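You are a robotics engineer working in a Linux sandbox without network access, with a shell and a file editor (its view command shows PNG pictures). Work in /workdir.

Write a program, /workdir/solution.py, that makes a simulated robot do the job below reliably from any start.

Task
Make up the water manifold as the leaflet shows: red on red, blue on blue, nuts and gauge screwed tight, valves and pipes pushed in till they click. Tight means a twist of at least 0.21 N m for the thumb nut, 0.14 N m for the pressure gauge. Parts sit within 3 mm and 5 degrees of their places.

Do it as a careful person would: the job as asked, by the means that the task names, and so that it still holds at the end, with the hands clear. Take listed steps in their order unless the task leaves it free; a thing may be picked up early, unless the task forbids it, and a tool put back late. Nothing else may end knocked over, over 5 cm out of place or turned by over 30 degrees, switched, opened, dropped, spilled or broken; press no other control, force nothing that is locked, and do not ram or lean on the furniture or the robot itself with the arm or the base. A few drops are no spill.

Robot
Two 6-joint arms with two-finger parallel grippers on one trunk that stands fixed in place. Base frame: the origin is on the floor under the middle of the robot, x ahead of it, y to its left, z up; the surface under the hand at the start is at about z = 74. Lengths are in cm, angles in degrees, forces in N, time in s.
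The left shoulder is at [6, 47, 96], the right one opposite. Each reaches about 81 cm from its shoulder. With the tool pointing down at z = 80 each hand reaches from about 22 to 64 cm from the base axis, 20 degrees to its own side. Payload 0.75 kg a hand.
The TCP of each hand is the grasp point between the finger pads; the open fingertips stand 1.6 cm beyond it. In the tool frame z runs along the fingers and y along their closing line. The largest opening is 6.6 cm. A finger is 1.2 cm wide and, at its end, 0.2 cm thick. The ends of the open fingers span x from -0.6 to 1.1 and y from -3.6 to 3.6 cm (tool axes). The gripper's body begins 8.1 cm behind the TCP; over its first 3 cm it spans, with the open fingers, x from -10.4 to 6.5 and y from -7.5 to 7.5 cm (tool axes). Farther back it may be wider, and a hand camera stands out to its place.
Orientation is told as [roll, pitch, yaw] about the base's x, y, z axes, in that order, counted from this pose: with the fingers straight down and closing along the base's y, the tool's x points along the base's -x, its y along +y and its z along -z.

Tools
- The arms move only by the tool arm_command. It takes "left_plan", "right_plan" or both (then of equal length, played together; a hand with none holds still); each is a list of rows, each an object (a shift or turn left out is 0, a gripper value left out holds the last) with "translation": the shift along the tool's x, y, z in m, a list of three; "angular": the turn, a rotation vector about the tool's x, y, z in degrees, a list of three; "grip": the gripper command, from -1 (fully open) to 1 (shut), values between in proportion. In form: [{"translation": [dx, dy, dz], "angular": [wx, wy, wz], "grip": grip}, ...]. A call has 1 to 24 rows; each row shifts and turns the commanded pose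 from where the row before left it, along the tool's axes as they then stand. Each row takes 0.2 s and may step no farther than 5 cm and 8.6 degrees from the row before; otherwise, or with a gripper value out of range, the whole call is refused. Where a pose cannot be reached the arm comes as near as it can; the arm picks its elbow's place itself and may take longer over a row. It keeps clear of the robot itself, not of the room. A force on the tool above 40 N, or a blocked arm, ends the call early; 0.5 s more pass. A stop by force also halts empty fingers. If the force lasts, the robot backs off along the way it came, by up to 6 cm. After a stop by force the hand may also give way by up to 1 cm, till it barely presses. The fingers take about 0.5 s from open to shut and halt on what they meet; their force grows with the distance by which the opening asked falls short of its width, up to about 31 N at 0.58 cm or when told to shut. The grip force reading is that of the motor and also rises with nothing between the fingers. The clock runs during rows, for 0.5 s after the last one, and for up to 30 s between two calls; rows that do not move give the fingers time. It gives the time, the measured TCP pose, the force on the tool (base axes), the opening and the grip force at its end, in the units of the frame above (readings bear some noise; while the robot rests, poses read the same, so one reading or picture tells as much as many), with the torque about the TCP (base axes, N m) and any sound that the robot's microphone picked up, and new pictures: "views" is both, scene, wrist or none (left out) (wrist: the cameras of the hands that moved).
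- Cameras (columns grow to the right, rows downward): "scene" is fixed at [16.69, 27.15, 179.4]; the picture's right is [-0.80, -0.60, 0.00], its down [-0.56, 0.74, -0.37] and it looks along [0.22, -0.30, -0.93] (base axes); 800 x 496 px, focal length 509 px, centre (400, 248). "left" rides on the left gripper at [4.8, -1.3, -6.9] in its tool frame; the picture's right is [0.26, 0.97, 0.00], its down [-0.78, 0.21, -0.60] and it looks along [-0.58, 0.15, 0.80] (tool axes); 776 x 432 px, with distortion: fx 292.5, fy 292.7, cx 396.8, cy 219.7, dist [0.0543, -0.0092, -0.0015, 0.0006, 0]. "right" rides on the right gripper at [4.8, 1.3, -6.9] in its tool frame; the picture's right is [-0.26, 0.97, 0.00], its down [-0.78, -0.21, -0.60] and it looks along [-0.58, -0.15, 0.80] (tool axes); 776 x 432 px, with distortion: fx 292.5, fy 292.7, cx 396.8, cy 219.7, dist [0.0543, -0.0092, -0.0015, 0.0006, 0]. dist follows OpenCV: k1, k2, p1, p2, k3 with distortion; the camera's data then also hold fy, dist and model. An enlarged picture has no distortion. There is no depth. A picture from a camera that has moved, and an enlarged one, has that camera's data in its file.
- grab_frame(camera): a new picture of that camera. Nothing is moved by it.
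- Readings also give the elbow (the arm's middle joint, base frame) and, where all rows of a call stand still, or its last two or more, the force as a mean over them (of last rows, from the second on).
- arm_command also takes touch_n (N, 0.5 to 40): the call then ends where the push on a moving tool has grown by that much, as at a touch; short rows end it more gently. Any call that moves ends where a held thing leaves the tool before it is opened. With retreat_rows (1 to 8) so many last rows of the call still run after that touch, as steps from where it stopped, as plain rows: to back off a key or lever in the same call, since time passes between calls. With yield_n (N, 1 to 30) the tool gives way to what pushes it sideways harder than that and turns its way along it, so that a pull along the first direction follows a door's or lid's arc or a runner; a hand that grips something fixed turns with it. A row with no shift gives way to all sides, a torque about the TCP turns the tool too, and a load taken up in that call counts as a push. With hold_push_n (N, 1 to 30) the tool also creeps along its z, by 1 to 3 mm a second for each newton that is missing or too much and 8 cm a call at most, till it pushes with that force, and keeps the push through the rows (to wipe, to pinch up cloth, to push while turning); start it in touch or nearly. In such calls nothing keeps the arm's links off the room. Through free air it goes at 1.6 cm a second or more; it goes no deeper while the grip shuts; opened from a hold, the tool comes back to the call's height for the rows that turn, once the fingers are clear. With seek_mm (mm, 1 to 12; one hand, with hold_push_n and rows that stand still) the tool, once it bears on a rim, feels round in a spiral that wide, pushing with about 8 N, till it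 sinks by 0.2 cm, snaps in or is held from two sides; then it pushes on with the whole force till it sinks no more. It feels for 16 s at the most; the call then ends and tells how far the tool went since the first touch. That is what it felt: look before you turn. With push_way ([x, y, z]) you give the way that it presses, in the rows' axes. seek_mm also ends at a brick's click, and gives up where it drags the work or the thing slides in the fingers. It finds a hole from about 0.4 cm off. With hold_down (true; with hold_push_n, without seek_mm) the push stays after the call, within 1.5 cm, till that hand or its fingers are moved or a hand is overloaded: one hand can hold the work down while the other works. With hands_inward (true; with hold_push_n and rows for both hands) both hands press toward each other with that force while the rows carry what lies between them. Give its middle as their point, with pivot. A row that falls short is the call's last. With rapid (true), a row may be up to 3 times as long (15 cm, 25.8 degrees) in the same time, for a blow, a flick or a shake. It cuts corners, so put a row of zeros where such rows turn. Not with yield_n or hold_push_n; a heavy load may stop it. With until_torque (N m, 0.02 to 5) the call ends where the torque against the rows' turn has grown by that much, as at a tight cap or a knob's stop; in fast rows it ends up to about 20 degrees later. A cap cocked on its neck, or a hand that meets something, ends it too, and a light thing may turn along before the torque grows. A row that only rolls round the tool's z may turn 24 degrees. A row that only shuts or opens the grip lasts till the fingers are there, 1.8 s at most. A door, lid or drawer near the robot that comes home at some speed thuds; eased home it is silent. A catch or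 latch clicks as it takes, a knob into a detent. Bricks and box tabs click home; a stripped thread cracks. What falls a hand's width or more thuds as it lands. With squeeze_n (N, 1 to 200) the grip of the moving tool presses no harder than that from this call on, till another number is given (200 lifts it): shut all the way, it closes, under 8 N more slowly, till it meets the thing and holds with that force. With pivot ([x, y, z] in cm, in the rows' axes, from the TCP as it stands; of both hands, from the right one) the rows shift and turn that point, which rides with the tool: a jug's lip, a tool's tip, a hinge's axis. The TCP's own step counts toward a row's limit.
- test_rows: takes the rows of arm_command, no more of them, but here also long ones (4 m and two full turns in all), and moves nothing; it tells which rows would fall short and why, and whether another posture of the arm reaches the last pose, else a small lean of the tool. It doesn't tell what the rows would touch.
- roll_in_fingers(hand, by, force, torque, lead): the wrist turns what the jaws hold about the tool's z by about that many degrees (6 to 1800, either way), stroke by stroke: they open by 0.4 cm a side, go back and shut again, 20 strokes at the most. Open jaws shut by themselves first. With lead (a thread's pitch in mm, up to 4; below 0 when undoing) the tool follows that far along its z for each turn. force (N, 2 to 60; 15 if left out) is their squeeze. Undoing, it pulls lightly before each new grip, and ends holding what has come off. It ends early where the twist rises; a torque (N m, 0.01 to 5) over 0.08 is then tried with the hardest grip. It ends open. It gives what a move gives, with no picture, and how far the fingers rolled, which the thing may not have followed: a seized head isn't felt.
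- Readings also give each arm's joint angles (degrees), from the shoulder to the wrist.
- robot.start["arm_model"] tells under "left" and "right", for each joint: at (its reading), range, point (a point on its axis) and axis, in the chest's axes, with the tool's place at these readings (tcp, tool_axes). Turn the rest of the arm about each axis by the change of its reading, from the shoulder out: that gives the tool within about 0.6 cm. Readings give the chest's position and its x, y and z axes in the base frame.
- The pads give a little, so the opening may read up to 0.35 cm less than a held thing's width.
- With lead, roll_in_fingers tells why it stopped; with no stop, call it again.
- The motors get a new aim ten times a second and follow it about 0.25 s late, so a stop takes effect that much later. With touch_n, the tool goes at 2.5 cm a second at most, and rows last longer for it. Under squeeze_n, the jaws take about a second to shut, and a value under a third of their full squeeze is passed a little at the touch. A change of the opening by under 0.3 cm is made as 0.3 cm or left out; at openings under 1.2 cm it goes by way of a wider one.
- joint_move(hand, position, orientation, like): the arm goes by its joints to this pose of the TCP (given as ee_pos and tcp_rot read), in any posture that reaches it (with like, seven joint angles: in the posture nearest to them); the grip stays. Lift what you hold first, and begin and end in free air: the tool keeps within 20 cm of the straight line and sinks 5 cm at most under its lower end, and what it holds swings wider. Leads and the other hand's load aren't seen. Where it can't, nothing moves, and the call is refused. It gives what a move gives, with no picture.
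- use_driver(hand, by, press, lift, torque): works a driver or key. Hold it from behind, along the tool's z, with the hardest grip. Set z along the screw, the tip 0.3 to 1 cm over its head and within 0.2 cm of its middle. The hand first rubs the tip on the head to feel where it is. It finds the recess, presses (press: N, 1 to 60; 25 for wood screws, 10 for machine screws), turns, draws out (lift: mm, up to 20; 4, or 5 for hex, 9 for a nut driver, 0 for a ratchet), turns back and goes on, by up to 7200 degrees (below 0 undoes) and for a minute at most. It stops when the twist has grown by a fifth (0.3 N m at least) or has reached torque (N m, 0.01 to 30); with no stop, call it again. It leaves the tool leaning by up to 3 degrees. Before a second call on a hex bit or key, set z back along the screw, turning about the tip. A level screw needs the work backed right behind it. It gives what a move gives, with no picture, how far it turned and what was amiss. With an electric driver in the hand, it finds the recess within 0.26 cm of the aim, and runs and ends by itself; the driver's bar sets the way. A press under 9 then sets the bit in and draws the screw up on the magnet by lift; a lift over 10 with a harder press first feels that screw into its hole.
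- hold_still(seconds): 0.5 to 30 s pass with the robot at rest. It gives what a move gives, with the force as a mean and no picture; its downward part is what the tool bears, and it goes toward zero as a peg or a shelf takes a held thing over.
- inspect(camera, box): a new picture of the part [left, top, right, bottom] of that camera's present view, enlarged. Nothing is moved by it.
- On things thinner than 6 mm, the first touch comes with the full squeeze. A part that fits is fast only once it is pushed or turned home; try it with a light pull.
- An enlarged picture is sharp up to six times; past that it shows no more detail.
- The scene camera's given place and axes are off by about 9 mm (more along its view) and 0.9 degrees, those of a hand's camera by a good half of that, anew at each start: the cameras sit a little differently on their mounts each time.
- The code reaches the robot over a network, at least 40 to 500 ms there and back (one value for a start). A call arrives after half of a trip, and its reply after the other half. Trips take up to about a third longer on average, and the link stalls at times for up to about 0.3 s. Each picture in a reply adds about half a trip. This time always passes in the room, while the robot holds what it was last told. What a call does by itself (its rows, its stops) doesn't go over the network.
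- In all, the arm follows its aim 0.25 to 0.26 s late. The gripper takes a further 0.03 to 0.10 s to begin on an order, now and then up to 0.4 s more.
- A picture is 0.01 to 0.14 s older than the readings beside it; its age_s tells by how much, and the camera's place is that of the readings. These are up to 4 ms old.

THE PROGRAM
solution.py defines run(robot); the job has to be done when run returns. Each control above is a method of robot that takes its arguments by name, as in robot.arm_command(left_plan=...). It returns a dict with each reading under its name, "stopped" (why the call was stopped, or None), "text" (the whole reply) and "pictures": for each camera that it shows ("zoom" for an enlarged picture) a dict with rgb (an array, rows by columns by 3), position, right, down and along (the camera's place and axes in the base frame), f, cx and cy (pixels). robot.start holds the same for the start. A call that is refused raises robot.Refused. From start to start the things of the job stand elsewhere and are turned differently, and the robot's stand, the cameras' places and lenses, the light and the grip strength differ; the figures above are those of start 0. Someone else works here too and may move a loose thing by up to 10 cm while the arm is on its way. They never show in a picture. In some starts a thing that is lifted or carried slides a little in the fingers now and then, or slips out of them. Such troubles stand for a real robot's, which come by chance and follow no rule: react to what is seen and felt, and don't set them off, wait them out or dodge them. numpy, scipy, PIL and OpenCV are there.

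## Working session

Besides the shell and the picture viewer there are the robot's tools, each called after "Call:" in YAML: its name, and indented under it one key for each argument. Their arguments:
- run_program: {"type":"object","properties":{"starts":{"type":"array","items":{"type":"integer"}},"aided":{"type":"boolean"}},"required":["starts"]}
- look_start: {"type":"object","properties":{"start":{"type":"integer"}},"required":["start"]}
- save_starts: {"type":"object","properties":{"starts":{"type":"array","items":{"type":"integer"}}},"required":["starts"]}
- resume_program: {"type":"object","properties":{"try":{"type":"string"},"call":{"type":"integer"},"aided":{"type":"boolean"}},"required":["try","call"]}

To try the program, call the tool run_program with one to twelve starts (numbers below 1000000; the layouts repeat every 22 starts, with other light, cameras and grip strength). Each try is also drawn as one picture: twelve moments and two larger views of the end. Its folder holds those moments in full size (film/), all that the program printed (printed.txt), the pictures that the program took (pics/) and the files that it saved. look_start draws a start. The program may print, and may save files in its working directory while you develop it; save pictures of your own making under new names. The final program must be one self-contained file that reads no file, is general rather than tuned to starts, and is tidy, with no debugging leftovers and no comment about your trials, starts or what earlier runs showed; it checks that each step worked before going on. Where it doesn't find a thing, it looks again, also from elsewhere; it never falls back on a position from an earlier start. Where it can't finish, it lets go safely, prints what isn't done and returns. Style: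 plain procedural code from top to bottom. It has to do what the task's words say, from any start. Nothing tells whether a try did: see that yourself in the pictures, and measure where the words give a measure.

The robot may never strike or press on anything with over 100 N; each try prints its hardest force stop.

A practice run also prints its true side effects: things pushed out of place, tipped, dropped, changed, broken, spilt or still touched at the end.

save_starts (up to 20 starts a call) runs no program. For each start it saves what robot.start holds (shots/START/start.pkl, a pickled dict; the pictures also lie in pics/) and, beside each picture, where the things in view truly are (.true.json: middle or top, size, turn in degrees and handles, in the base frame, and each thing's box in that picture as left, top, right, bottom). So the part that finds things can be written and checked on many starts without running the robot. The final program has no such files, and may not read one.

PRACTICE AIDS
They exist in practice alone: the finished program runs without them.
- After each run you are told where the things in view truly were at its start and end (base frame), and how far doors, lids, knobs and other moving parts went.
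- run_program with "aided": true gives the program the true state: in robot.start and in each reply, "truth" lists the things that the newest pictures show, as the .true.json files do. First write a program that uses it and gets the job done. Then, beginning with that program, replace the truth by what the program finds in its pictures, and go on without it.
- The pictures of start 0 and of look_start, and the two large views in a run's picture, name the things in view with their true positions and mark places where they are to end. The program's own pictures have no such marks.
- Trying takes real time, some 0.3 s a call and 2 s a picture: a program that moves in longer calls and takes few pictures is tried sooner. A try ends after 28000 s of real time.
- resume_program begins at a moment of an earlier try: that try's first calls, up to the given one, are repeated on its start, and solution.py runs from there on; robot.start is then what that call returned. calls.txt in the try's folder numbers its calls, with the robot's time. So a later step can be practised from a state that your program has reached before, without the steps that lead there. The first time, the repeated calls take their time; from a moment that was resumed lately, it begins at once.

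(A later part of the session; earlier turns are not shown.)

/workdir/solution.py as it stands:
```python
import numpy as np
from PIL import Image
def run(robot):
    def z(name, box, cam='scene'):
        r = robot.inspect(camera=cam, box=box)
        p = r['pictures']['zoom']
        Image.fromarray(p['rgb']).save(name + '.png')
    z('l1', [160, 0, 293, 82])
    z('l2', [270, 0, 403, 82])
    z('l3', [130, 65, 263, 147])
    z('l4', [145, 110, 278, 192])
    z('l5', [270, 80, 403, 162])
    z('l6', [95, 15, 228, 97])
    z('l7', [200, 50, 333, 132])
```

View /workdir/view/a.png

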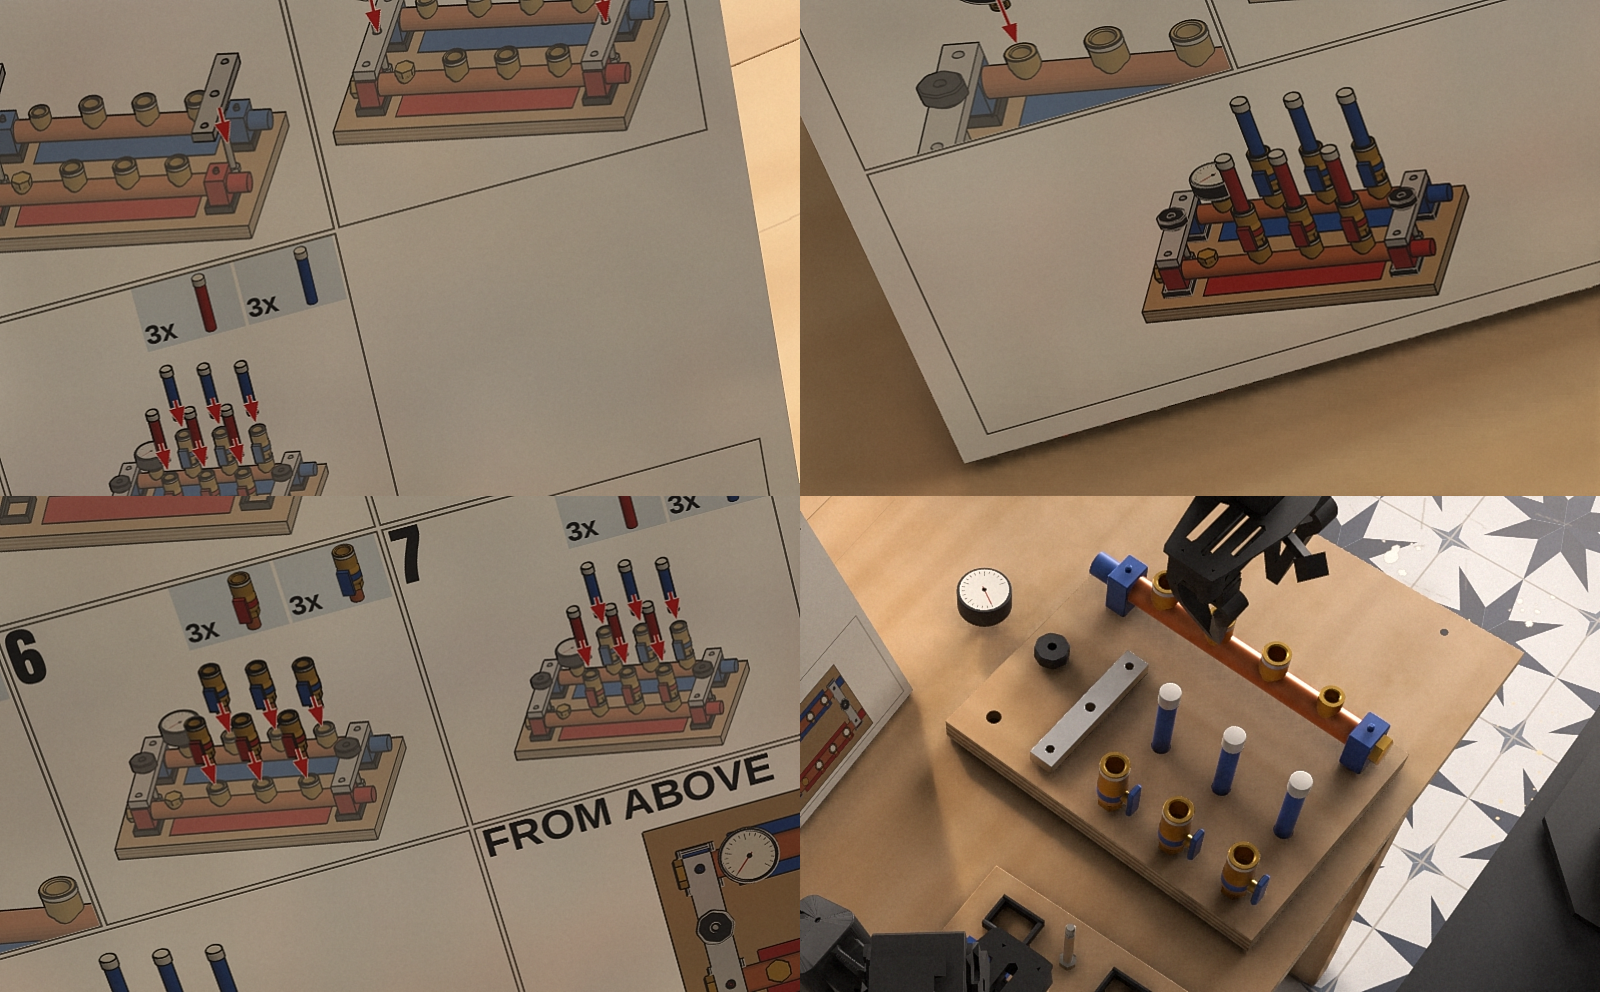

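```bash
cd /workdir; mkdir -p dev
cat > dev/x0.py <<'EOF'
import numpy as np, pickle, time
from scipy.spatial.transform import Rotation as Rot
R0 = np.diag([-1., 1., -1.])
def rpy2R(r): return Rot.from_euler('xyz', r, degrees=True).as_matrix() @ R0
def R2rpy(R): return Rot.from_matrix(R @ R0).as_euler('xyz', degrees=True)
def rv(v): return Rot.from_rotvec(v, degrees=True).as_matrix()
def toolR(az, lean=0., roll=0.):
    return rv([0, 0, az]) @ rv([0, -lean, 0]) @ R0 @ rv([0, 0, roll])
LOG = []
class Bot:
    def __init__(s, robot):
        s.r = robot; s.last = dict(robot.start); s.cmd = {h: s.pose(h) for h in ('left', 'right')}
        LOG.append(('start', {}, robot.start, dict(s.cmd)))
    def pose(s, h): return np.array(s.last[h + '_ee_pos']), rpy2R(s.last[h + '_tcp_rot'])
    def call(s, name, **k):
        t = time.time()
        r = getattr(s.r, name)(**k)
        s.last.update({a: b for a, b in r.items() if a != 'pictures'})
        r['real'] = time.time() - t
        LOG.append((name, k, r, dict(s.cmd)))
        return r
    def rows(s, h, p, R, step=4., ang=7.):
        p0, Ra = s.cmd[h]
        w = Rot.from_matrix(Ra.T @ R).as_rotvec(degrees=True)
        n = int(max(1, np.ceil(np.linalg.norm(p - p0) / step), np.ceil(np.linalg.norm(w) / ang)))
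        out = []
        for i in range(n):
            Ri = Ra @ rv(w * i / n)
            out.append({'translation': (Ri.T @ (p - p0) / n / 100).tolist(), 'angular': (w / n).tolist()})
        s.cmd[h] = (np.array(p, float), R)
        return out
    def go(s, h, p, R=None, step=4., ang=7., grip=None, show=True, **k):
        p = np.array(p, float)
        if R is None: R = s.cmd[h][1]
        rows = s.rows(h, p, R, step, ang)
        if grip is not None: rows[0]['grip'] = grip
        while rows:
            r = s.call('arm_command', **{h + '_plan': rows[:24]}, **(k if len(rows) <= 24 else {}))
            rows = rows[24:]
        if show: s.show(h, r)
        return r
    def show(s, h, r):
        p, R = s.cmd[h]; pm, Rm = s.pose(h)
        print(len(LOG) - 1, h[0], 't', r.get('time_s'), 'cmd', p.round(2), 'off', (pm - p).round(2), Rot.from_matrix(Rm @ R.T).as_rotvec(degrees=True).round(1), 'F', s.last[h + '_force'], 'w', s.last[h + '_gripper_width'], r['stopped'] or '', 'real %.1f' % r['real'])
    def grip(s, h, g, **k):
        r = s.call('arm_command', **{h + '_plan': [{'grip': g}]}, **k); s.show(h, r); return r
def save():
    pickle.dump(LOG, open('log.pkl', 'wb'))
EOF
cat dev/x0.py > solution.py; cat >> solution.py <<'EOF'
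def run(robot):
    b = Bot(robot)
    try:
        b.go('left', [25, 55, 102], toolR(0))
        r = b.go('right', [25, -55, 102], toolR(0), views='scene')
        print(r['text'])
        for box in ([300, 190, 470, 360], [370, 60, 570, 240], [160, 270, 380, 470], [370, 70, 440, 130]):
            b.call('inspect', camera='scene', box=box)
        for p, az, lean in (([36, 8, 95], -50, 0), ([36, 8, 88], -50, 0), ([32, 3, 88], 0, 0), ([38, 0, 90], -55, 20), ([35, 14, 90], -90, 0), ([42, 10, 90], -140, 0), ([35, 10, 92], -50, -15), ([38, 26, 95], 0, 0), ([45, 28, 92], 0, 0), ([40, 36, 92], -70, 0)):
            r = b.go('left', p, toolR(az, lean), views='wrist')
        print(r['text'])
        for d in ([0.1, 0, 0], [0.1, 0, 0], [0.1, 0, 0], [0.1, 0, 0], [0.3, 0, 0], [-0.1, 0, 0], [-0.1, 0, 0], [-0.3, 0, 0], [-.5, 0, 0], [0, .2, 0], [0, .2, 0], [0, .5, 0], [0, -.2, 0], [0, -.5, 0], [0, 0, .2], [0, 0, .2], [0, 0, .5], [0, 0, -.2], [0, 0, -.5], [0, 0, 0], [0, 0, 0]):
            b.go('left', b.cmd['left'][0] + d)
        b.call('grab_frame', camera='left')
        b.go('left', [25, 55, 102], toolR(0))
        for p, az, lean in (([36, -8, 95], 50, 0), ([36, -8, 88], 50, 0), ([32, -3, 88], 0, 0), ([38, 0, 90], 55, 20), ([35, -14, 90], 90, 0), ([42, -10, 90], 140, 0), ([38, -32, 95], 0, 0), ([52, -32, 90], 0, 0), ([40, -40, 92], 70, 0)):
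            r = b.go('right', p, toolR(az, lean), views='wrist')
        b.grip('right', 0, views='wrist')
        b.grip('right', 1, views='wrist')
        b.call('inspect', camera='right', box=[297, 120, 497, 320])
        b.grip('right', -1)
    finally:
        save()
EOF
```

```text
(no output)
```

Call:
run_program:
  starts: [0]
  aided: true

```text
start 0: the program ran to its end; ended at 83 s after 52 calls; force stops 0; side effects: none; picture: runs/004_start0/film.png
truly, at the start (base frame, cm): manifold backboard middle [40.3, -0.4, 78.3], turned -89.0 degrees; hot header middle [46.8, 38.2, 79.4], turned 1.0 degrees; clamp bar middle [54.1, 26.9, 77.0], turned 1.0 degrees; cold header middle [45.3, -44.5, 79.4], turned -3.0 degrees; clamp bar middle [52.8, -33.3, 77.0], turned -3.0 degrees; shutoff valve middle [34.0, 20.9, 78.2], turned -89.0 degrees; branch pipe middle [34.4, 27.9, 79.3], turned -89.0 degrees; shutoff valve middle [40.5, 21.1, 78.2], turned -89.0 degrees; branch pipe middle [40.9, 28.1, 79.3], turned -89.0 degrees; shutoff valve middle [47.0, 21.2, 78.2], turned -89.0 degrees; branch pipe middle [47.4, 28.2, 79.3], turned -89.0 degrees; thumb nut middle [60.4, 29.6, 77.2], turned -89.0 degrees; shutoff valve middle [32.8, -26.9, 78.2], turned -93.0 degrees; branch pipe middle [33.1, -33.9, 79.3], turned -93.0 degrees; shutoff valve middle [39.3, -27.2, 78.2], turned -93.0 degrees; branch pipe middle [39.6, -34.2, 79.3], turned -93.0 degrees
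truly, at the end (base frame, cm): manifold backboard middle [40.3, -0.4, 78.3], turned -89.0 degrees; hot header middle [46.8, 38.2, 79.4], turned 1.0 degrees; clamp bar middle [54.1, 26.9, 77.0], turned 1.0 degrees; cold header middle [45.3, -44.5, 79.4], turned -3.0 degrees; clamp bar middle [52.8, -33.3, 77.0], turned -3.0 degrees; shutoff valve middle [34.0, 20.9, 78.2], turned -89.0 degrees; branch pipe middle [34.4, 27.9, 79.3], turned -89.0 degrees; shutoff valve middle [40.5, 21.1, 78.2], turned -89.0 degrees; branch pipe middle [40.9, 28.1, 79.3], turned -89.0 degrees; shutoff valve middle [47.0, 21.2, 78.2], turned -89.0 degrees; branch pipe middle [47.4, 28.2, 79.3], turned -89.0 degrees; thumb nut middle [60.4, 29.6, 77.2], turned -89.0 degrees; shutoff valve middle [32.8, -26.9, 78.2], turned -93.0 degrees; branch pipe middle [33.1, -33.9, 79.3], turned -93.0 degrees; shutoff valve middle [39.3, -27.2, 78.2], turned -93.0 degrees; branch pipe middle [39.6, -34.2, 79.3], turned -93.0 degrees
.7 36.9 92. ] off [ 0.06 -0.2  -0.58] [-0.5  1.4 -0.1] F [14.2, -5.4, -1.1] w 6.6  real 0.6
29 l t 44.0 cmd [39.7 36.7 92. ] off [ 0.07  0.01 -0.58] [-0.5  1.4 -0.1] F [12.4, -3.3, -0.8] w 6.6  real 0.8
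30 l t 44.9 cmd [39.7 36.2 92. ] off [-0.03  0.14 -0.58] [-0.5  1.4 -0.1] F [6.1, -0.8, -2.6] w 6.6  real 0.6
31 l t 45.9 cmd [39.7 36.2 92.2] off [-0.04  0.11 -0.78] [-0.5  1.4 -0.1] F [2.8, 0.1, -5.3] w 6.6  real 0.6
32 l t 46.8 cmd [39.7 36.2 92.4] off [-0.2   0.12 -1.  ] [-0.4  1.8 -0.1] F [1.5, 1.3, -8.4] w 6.6  real 0.5
33 l t 47.8 cmd [39.7 36.2 92.9] off [-0.22  0.07 -1.06] [-0.4  1.8 -0.1] F [-0.1, 0.5, -8.7] w 6.6  real 0.6
34 l t 48.7 cmd [39.7 36.2 92.7] off [-0.22  0.08 -0.84] [-0.4  1.8 -0.1] F [1.9, 0.1, -6.0] w 6.6  real 0.5
35 l t 49.6 cmd [39.7 36.2 92.2] off [ 0.07  0.01 -0.35] [-0.7  0.9 -0.1] F [8.9, -2.2, 0.0] w 6.6  real 0.7
36 l t 50.5 cmd [39.7 36.2 92.2] off [ 0.08  0.   -0.35] [-0.7  0.9 -0.1] F [9.6, -1.3, 0.4] w 6.6  real 0.5
37 l t 51.5 cmd [39.7 36.2 92.2] off [ 0.08  0.   -0.35] [-0.7  0.9 -0.1] F [9.5, -1.9, 0.6] w 6.6  real 0.5
39 l t 54.7 cmd [ 25.  55. 102.] off [ 0.19 -0.02 -0.71] [-1.6  0.8 -0.6] F [3.8, 1.3, -6.2] w 6.6  real 1.9
40 r t 58.1 cmd [36. -8. 95.] off [-0.05 -0.25 -0.05] [-0.4 -0.3 -0.2] F [-9.8, -12.9, -3.8] w 6.6  real 2.9
41 r t 59.4 cmd [36. -8. 88.] off [ 0.21 -0.02  0.5 ] [-0.2 -0.7 -0.2] F [0.7, 1.9, 4.7] w 6.6  real 1.4
42 r t 61.8 cmd [32. -3. 88.] off [ 0.15 -0.26 -0.04] [-0.5 -0.6  0.2] F [-8.3, -14.1, -0.5] w 6.6  real 2.2
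43 r t 64.4 cmd [38.  0. 90.] off [-0.13 -0.32 -1.91] [-2.4  0.6  0. ] F [6.0, 9.8, -4.4] w 6.6  real 2.4
44 r t 66.4 cmd [ 35. -14.  90.] off [ 0.18  0.12 -1.08] [-0.7  0.2 -0.2] F [9.0, 10.3, -3.4] w 6.6  real 2.0
45 r t 68.8 cmd [ 42. -10.  90.] off [-0.11 -0.09  0.18] [-0.2 -0.7  0. ] F [-11.5, -12.6, -1.7] w 6.6  real 2.1
46 r t 73.9 cmd [ 38. -32.  95.] off [ 0.1   0.11 -0.43] [-0.4  0.5  0.6] F [10.2, 5.4, 0.3] w 6.6  real 3.7
47 r t 75.6 cmd [ 52. -32.  90.] off [-0.18  0.05  0.27] [-0.  -0.3 -0.1] F [-13.2, -4.2, -2.5] w 6.6  real 1.8
48 r t 78.6 cmd [ 40. -40.  92.] off [ 0.06  0.14 -0.52] [-0.1  1.  -0.3] F [11.4, 3.1, -1.5] w 6.6  real 2.5
49 r t 79.8 cmd [ 40. -40.  92.] off [-0.02  0.12 -0.51] [-0.   0.8 -0.2] F [12.0, 2.7, -0.8] w 3.29  real 1.4
50 r t 81.1 cmd [ 40. -40.  92.] off [-0.02  0.12 -0.5 ] [ 0.   0.6 -0.2] F [12.7, 3.1, -0.9] w 0.0  real 1.5
52 r t 82.8 cmd [ 40. -40.  92.] off [-0.04 -0.03 -0.51] [ 0.1  0.7 -0.2] F [2.4, 0.8, -5.9] w 6.58  real 0.9
```

```bash
cd /workdir; cat runs/004*/printed.txt
```

```text
1 l t 3.2 cmd [ 25.  55. 102.] off [-0.1  -0.13 -0.43] [-1.2  0.1 -0.3] F [-3.0, -1.9, -5.2] w 6.6  real 1.9
2 r t 5.4 cmd [ 25. -55. 102.] off [ 0.4   0.09 -0.12] [ 0.5 -0.1  0.2] F [7.5, -3.4, 2.5] w 6.6  real 1.7
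time_s: 5.4
left_ee_pos: [24.85, 54.97, 101.58]
left_tcp_rot: [-1.2, 0.1, -0.1]
left_force: [-2.9, -3.1, -4.7]
left_ft_torque: [0.16, -0.13, 0.02]
left_gripper_width: 6.6
left_grasp_force: 0.1
left_joint angles: [-24.0, -28.5, 0.0, 125.5, 1.1, 83.6, -24.3]
left_elbow: [-2.31, 43.28, 125.22]
right_ee_pos: [25.4, -54.91, 101.88]
right_tcp_rot: [0.5, -0.1, 0.2]
right_force: [7.5, -3.4, 2.5]
right_ft_torque: [-0.16, -0.33, -0.04]
right_gripper_width: 6.6
right_grasp_force: 0.1
right_joint angles: [-22.7, -27.9, 0.0, 124.5, 0.5, 83.6, -23.0]
right_elbow: [-2.11, -43.61, 125.28]
right joints allow a turn about the tool's z of: [190.0, -150.0]
chest position: [0.02, 0.0, 96.01]
chest axes: [[1.0, 0.0, 0.0], [0.0, 1.0, 0.0], [0.0, 0.0, 1.0]]
7 l t 10.3 cmd [36.  8. 95.] off [0.09 0.27 0.44] [-0.4 -0.   0.4] F [-10.6, 16.1, -4.6] w 6.6  real 3.1
8 l t 11.5 cmd [36.  8. 88.] off [ 0.29 -0.09  1.04] [-1.  -0.6  0.2] F [2.5, -3.4, 5.5] w 6.6  real 1.4
9 l t 14.0 cmd [32.  3. 88.] off [0.29 0.25 0.46] [-0.4 -0.3 -0.3] F [-10.0, 18.2, -1.7] w 6.6  real 2.2
10 l t 16.7 cmd [38.  0. 90.] off [-0.09  0.06 -1.42] [1.3 0.7 0.3] F [12.5, -20.2, -0.7] w 6.6  real 2.5
11 l t 18.8 cmd [35. 14. 90.] off [ 0.07 -0.25 -0.86] [0.1 0.3 0.1] F [11.6, -13.2, -3.3] w 6.6  real 1.9
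12 l t 21.2 cmd [42. 10. 90.] off [-0.14  0.09  0.37] [-0.4 -0.2  0.1] F [-15.3, 15.2, -2.9] w 6.6  real 2.2
13 l t 24.6 cmd [35. 10. 92.] off [0.2  0.18 0.19] [-0.4 -0.3 -0.3] F [-9.2, 12.5, -2.5] w 6.6  real 2.7
14 l t 27.1 cmd [38. 26. 95.] off [ 0.04 -0.24 -0.57] [ 0.   1.2 -0.6] F [12.7, -8.8, 1.2] w 6.6  real 2.1
15 l t 28.3 cmd [45. 28. 92.] off [-0.5   0.17  0.37] [-0.5  0.5 -0.2] F [-13.4, 6.1, -1.4] w 6.6  real 1.4
16 l t 31.6 cmd [40. 36. 92.] off [ 0.11 -0.19 -0.63] [-0.5  1.2  0.1] F [11.4, -4.7, -2.4] w 6.6  real 2.6
time_s: 31.6
left_ee_pos: [40.11, 35.81, 91.37]
left_tcp_rot: [-1.3, -0.1, -69.9]
left_force: [11.4, -4.7, -2.4]
left_ft_torque: [0.03, -0.04, -0.01]
left_gripper_width: 6.6
left_grasp_force: 0.1
left_joint angles: [17.6, 7.0, 0.0, 110.2, 1.0, 63.8, -52.8]
left_elbow: [15.12, 44.1, 125.1]
right_ee_pos: [25.25, -55.03, 101.85]
right_tcp_rot: [0.6, 0.0, 0.0]
right_force: [8.2, -2.5, 3.4]
right_ft_torque: [-0.19, -0.16, -0.02]
right_gripper_width: 6.6
right_grasp_force: 0.0
right_joint angles: [-23.2, -28.0, 0.0, 124.7, 0.5, 83.6, -23.3]
right_elbow: [-2.1, -43.51, 125.3]
left joints allow a turn about the tool's z of: [120.0, -220.0]
chest position: [0.02, 0.0, 96.01]
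chest axes: [[1.0, 0.0, 0.0], [0.0, 1.0, 0.0], [0.0, 0.0, 1.0]]
17 l t 32.6 cmd [40.1 36.  92. ] off [ 0.02 -0.17 -0.63] [-0.5  1.2 -0.1] F [8.9, -3.5, -3.2] w 6.6  real 0.7
18 l t 33.6 cmd [40.2 36.  92. ] off [-0.09 -0.17 -0.63] [-0.5  1.2 -0.1] F [4.5, -1.6, -5.6] w 6.6  real 0.6
19 l t 34.5 cmd [40.3 36.  92. ] off [-0.17 -0.11 -0.63] [-0.6  1.3 -0.1] F [-1.1, -0.3, -5.8] w 6.6  real 0.6
20 l t 35.5 cmd [40.4 36.  92. ] off [-0.26 -0.12 -0.6 ] [-0.6  1.3 -0.1] F [-5.8, 0.6, -7.0] w 6.6  real 0.6
21 l t 36.4 cmd [40.7 36.  92. ] off [-0.34 -0.08 -0.37] [-0.7  0.9 -0.1] F [-8.1, 2.0, -4.9] w 6.6  real 0.6
22 l t 37.4 cmd [40.6 36.  92. ] off [-0.24 -0.08 -0.37] [-0.7  0.9 -0.1] F [-8.5, 1.4, -4.9] w 6.6  real 0.6
23 l t 38.3 cmd [40.5 36.  92. ] off [-0.13 -0.05 -0.37] [-0.7  0.9 -0.1] F [0.8, -0.6, -2.6] w 6.6  real 0.8
24 l t 39.3 cmd [40.2 36.  92. ] off [ 0.17 -0.05 -0.37] [-0.7  0.9 -0.1] F [10.9, -3.2, -0.1] w 6.6  real 0.6
25 l t 40.2 cmd [39.7 36.  92. ] off [ 0.11  0.01 -0.54] [-0.5  1.5 -0.1] F [13.9, -3.9, -0.4] w 6.6  real 0.6
26 l t 41.1 cmd [39.7 36.2 92. ] off [ 0.04 -0.14 -0.62] [-0.5  1.5 -0.1] F [13.7, -5.5, -0.4] w 6.6  real 0.6
27 l t 42.1 cmd [39.7 36.4 92. ] off [ 0.1  -0.19 -0.58] [-0.5  1.4 -0.1] F [15.3, -5.7, -0.9] w 6.6  real 0.6
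28 l t 43.1 cmd [39.7 36.9 92. ] off [ 0.06 -0.2  -0.58] [-0.5  1.4 -0.1] F [14.2, -5.4, -1.1] w 6.6  real 0.6
29 l t 44.0 cmd [39.7 36.7 92. ] off [ 0.07  0.01 -0.58] [-0.5  1.4 -0.1] F [12.4, -3.3, -0.8] w 6.6  real 0.8
30 l t 44.9 cmd [39.7 36.2 92. ] off [-0.03  0.14 -0.58] [-0.5  1.4 -0.1] F [6.1, -0.8, -2.6] w 6.6  real 0.6
31 l t 45.9 cmd [39.7 36.2 92.2] off [-0.04  0.11 -0.78] [-0.5  1.4 -0.1] F [2.8, 0.1, -5.3] w 6.6  real 0.6
32 l t 46.8 cmd [39.7 36.2 92.4] off [-0.2   0.12 -1.  ] [-0.4  1.8 -0.1] F [1.5, 1.3, -8.4] w 6.6  real 0.5
33 l t 47.8 cmd [39.7 36.2 92.9] off [-0.22  0.07 -1.06] [-0.4  1.8 -0.1] F [-0.1, 0.5, -8.7] w 6.6  real 0.6
34 l t 48.7 cmd [39.7 36.2 92.7] off [-0.22  0.08 -0.84] [-0.4  1.8 -0.1] F [1.9, 0.1, -6.0] w 6.6  real 0.5
35 l t 49.6 cmd [39.7 36.2 92.2] off [ 0.07  0.01 -0.35] [-0.7  0.9 -0.1] F [8.9, -2.2, 0.0] w 6.6  real 0.7
36 l t 50.5 cmd [39.7 36.2 92.2] off [ 0.08  0.   -0.35] [-0.7  0.9 -0.1] F [9.6, -1.3, 0.4] w 6.6  real 0.5
37 l t 51.5 cmd [39.7 36.2 92.2] off [ 0.08  0.   -0.35] [-0.7  0.9 -0.1] F [9.5, -1.9, 0.6] w 6.6  real 0.5
39 l t 54.7 cmd [ 25.  55. 102.] off [ 0.19 -0.02 -0.71] [-1.6  0.8 -0.6] F [3.8, 1.3, -6.2] w 6.6  real 1.9
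40 r t 58.1 cmd [36. -8. 95.] off [-0.05 -0.25 -0.05] [-0.4 -0.3 -0.2] F [-9.8, -12.9, -3.8] w 6.6  real 2.9
41 r t 59.4 cmd [36. -8. 88.] off [ 0.21 -0.02  0.5 ] [-0.2 -0.7 -0.2] F [0.7, 1.9, 4.7] w 6.6  real 1.4
42 r t 61.8 cmd [32. -3. 88.] off [ 0.15 -0.26 -0.04] [-0.5 -0.6  0.2] F [-8.3, -14.1, -0.5] w 6.6  real 2.2
43 r t 64.4 cmd [38.  0. 90.] off [-0.13 -0.32 -1.91] [-2.4  0.6  0. ] F [6.0, 9.8, -4.4] w 6.6  real 2.4
44 r t 66.4 cmd [ 35. -14.  90.] off [ 0.18  0.12 -1.08] [-0.7  0.2 -0.2] F [9.0, 10.3, -3.4] w 6.6  real 2.0
45 r t 68.8 cmd [ 42. -10.  90.] off [-0.11 -0.09  0.18] [-0.2 -0.7  0. ] F [-11.5, -12.6, -1.7] w 6.6  real 2.1
46 r t 73.9 cmd [ 38. -32.  95.] off [ 0.1   0.11 -0.43] [-0.4  0.5  0.6] F [10.2, 5.4, 0.3] w 6.6  real 3.7
47 r t 75.6 cmd [ 52. -32.  90.] off [-0.18  0.05  0.27] [-0.  -0.3 -0.1] F [-13.2, -4.2, -2.5] w 6.6  real 1.8
48 r t 78.6 cmd [ 40. -40.  92.] off [ 0.06  0.14 -0.52] [-0.1  1.  -0.3] F [11.4, 3.1, -1.5] w 6.6  real 2.5
49 r t 79.8 cmd [ 40. -40.  92.] off [-0.02  0.12 -0.51] [-0.   0.8 -0.2] F [12.0, 2.7, -0.8] w 3.29  real 1.4
50 r t 81.1 cmd [ 40. -40.  92.] off [-0.02  0.12 -0.5 ] [ 0.   0.6 -0.2] F [12.7, 3.1, -0.9] w 0.0  real 1.5
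52 r t 82.8 cmd [ 40. -40.  92.] off [-0.04 -0.03 -0.51] [ 0.1  0.7 -0.2] F [2.4, 0.8, -5.9] w 6.58  real 0.9
```

```bash
cd /workdir; cat > dev/mont.py <<'EOF'
import sys
from PIL import Image
def mont(files,out='view/a.png',cols=2,scale=1.0):
    ims=[Image.open(f).convert('RGB') if isinstance(f,str) else Image.fromarray(f) for f in files]
    if scale!=1: ims=[i.resize((int(i.width*scale),int(i.height*scale)),Image.LANCZOS) for i in ims]
    w=max(i.width for i in ims);h=max(i.height for i in ims)
    im=Image.new('RGB',(w*cols,h*((len(ims)+cols-1)//cols)))
    for k,i in enumerate(ims): im.paste(i,((k%cols)*w,(k//cols)*h))
    im.save(out)
if __name__=='__main__':
    mont(sys.argv[4:],sys.argv[1],int(sys.argv[2]),float(sys.argv[3]))
EOF
ls runs/004_start0/pics/*.png | xargs -n1 basename | tr '\n' ' '; cd runs/004_start0/pics; python3 /workdir/dev/mont.py /workdir/view/a.png 2 1 002_zoom.png 003_zoom.png 004_zoom.png 005_zoom.png;  python3 /workdir/dev/mont.py /workdir/view/b.png 2 1 006_left.png 007_left.png 008_left.png 009_left.png 013_left.png 014_left.png
```

```text
000_left.png 000_right.png 000_scene.png 002_scene.png 003_zoom.png 004_zoom.png 005_zoom.png 006_zoom.png 007_left.png 008_left.png 010_left.png 011_left.png 013_left.png 014_left.png 015_left.png 017_left.png 018_left.png 019_left.png 045_left.png 048_right.png 049_right.png 050_right.png 052_right.png 053_right.png 054_right.png 056_right.png 058_right.png 059_right.png 060_right.png 062_right.png 063_zoom.png Traceback (most recent call last):
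  File "/workdir/dev/mont.py", line 11, in <module>
    mont(sys.argv[4:],sys.argv[1],int(sys.argv[2]),float(sys.argv[3]))
    ~~~~^^^^^^^^^^^^^^^^^^^^^^^^^^^^^^^^^^^^^^^^^^^^^^^^^^^^^^^^^^^^^^
  File "/workdir/dev/mont.py", line 4, in mont
    ims=[Image.open(f).convert('RGB') if isinstance(f,str) else Image.fromarray(f) for f in files]
         ~~~~~~~~~~^^^
    fp = builtins.open(filename, "rb")
FileNotFoundError: [Errno 2] No such file or directory: '002_zoom.png'
Traceback (most recent call last):
  File "/workdir/dev/mont.py", line 11, in <module>
    mont(sys.argv[4:],sys.argv[1],int(sys.argv[2]),float(sys.argv[3]))
    ~~~~^^^^^^^^^^^^^^^^^^^^^^^^^^^^^^^^^^^^^^^^^^^^^^^^^^^^^^^^^^^^^^
  File "/workdir/dev/mont.py", line 4, in mont
    ims=[Image.open(f).convert('RGB') if isinstance(f,str) else Image.fromarray(f) for f in files]
         ~~~~~~~~~~^^^
FileNotFoundError: [Errno 2] No such file or directory: '006_left.png'
```

View /workdir/view/a.png

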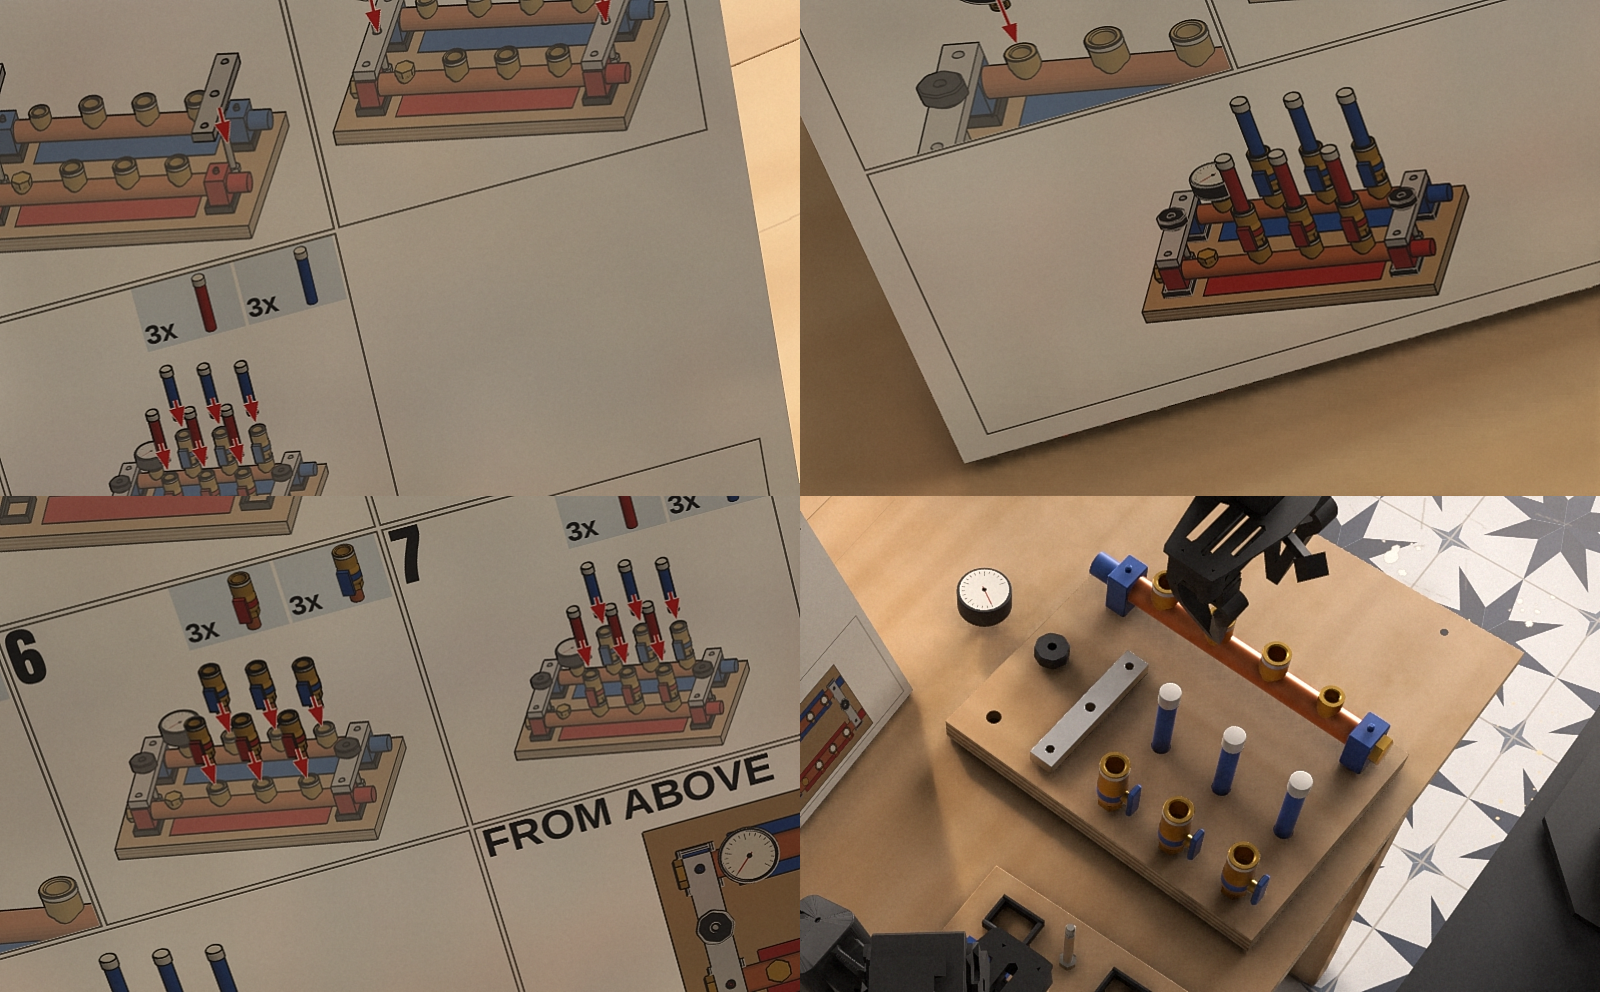

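View /workdir/view/b.png

```text
The path /workdir/view/b.png does not exist. Please provide a valid path.
```

```bash
cd /workdir/runs/004_start0/pics; python3 /workdir/dev/mont.py /workdir/view/a.png 2 1 003_zoom.png 005_zoom.png 006_zoom.png 063_zoom.png;  python3 /workdir/dev/mont.py /workdir/view/b.png 2 1 007_left.png 010_left.png 011_left.png 017_left.png 018_left.png 059_right.png
```

```text
(no output)
```

View /workdir/view/a.png

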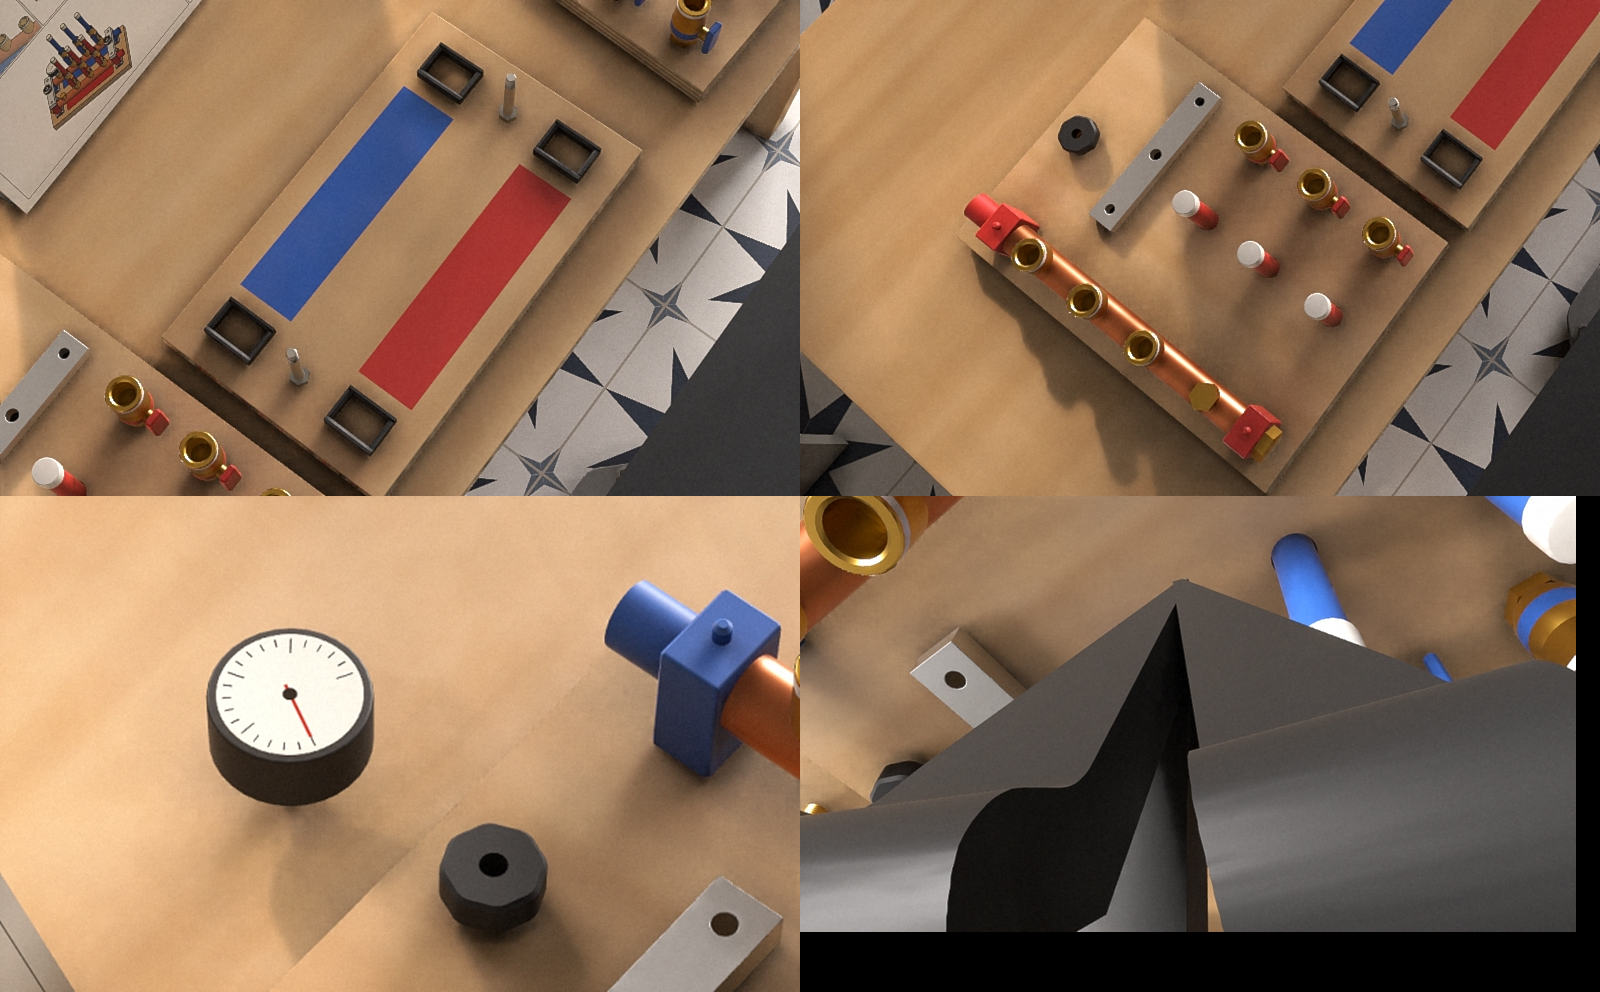

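View /workdir/view/b.png

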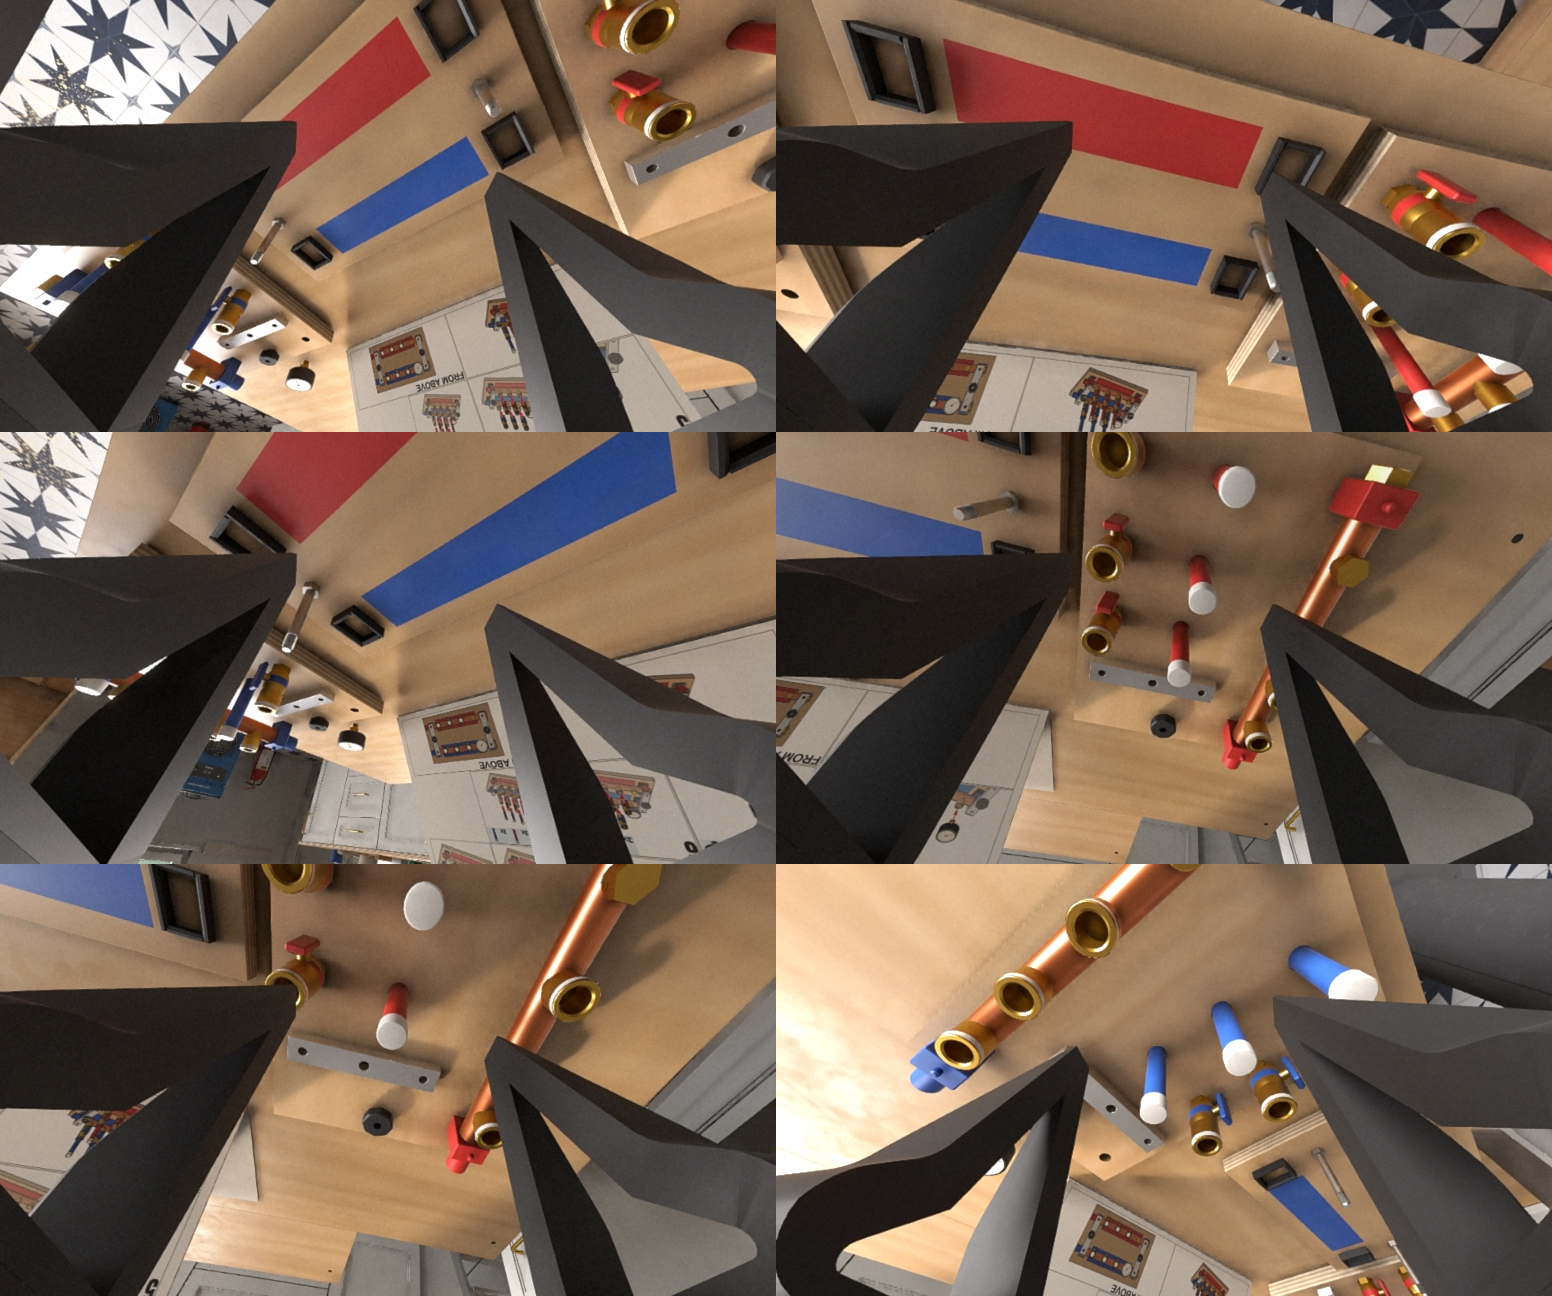

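```bash
cd /workdir; cat dev/x0.py > solution.py; cat >> solution.py <<'EOF'
def run(robot):
    b = Bot(robot)
    try:
        T = [t for t in robot.start['truth'] if t['name'] == 'manifold backboard'][0]
        a = np.radians(T['yaw']); ex = np.array([np.cos(a), np.sin(a), 0]); c = np.array(T['centre'])
        s = c - 13 * ex
        b.go('left', [s[0], s[1], 88], toolR(-90), views='wrist')
        b.go('left', [s[0], s[1], 80.5], toolR(-90), step=2, views='wrist')
        b.grip('left', 1, views='wrist')
        b.call('inspect', camera='left', box=[297, 60, 497, 260])
        for d in ([2, 0, 0], [4, -1, 0], [4, -1, 0], [3, 0, 0], [0, -3, 0]):
            r = b.go('left', b.cmd['left'][0] + d, step=1)
        b.grip('left', -1)
        r = b.go('left', b.cmd['left'][0] + [-5, 5, 14], views='both')
        print(r['truth'][0])
    finally:
        save()
EOF
```

```text
(no output)
```

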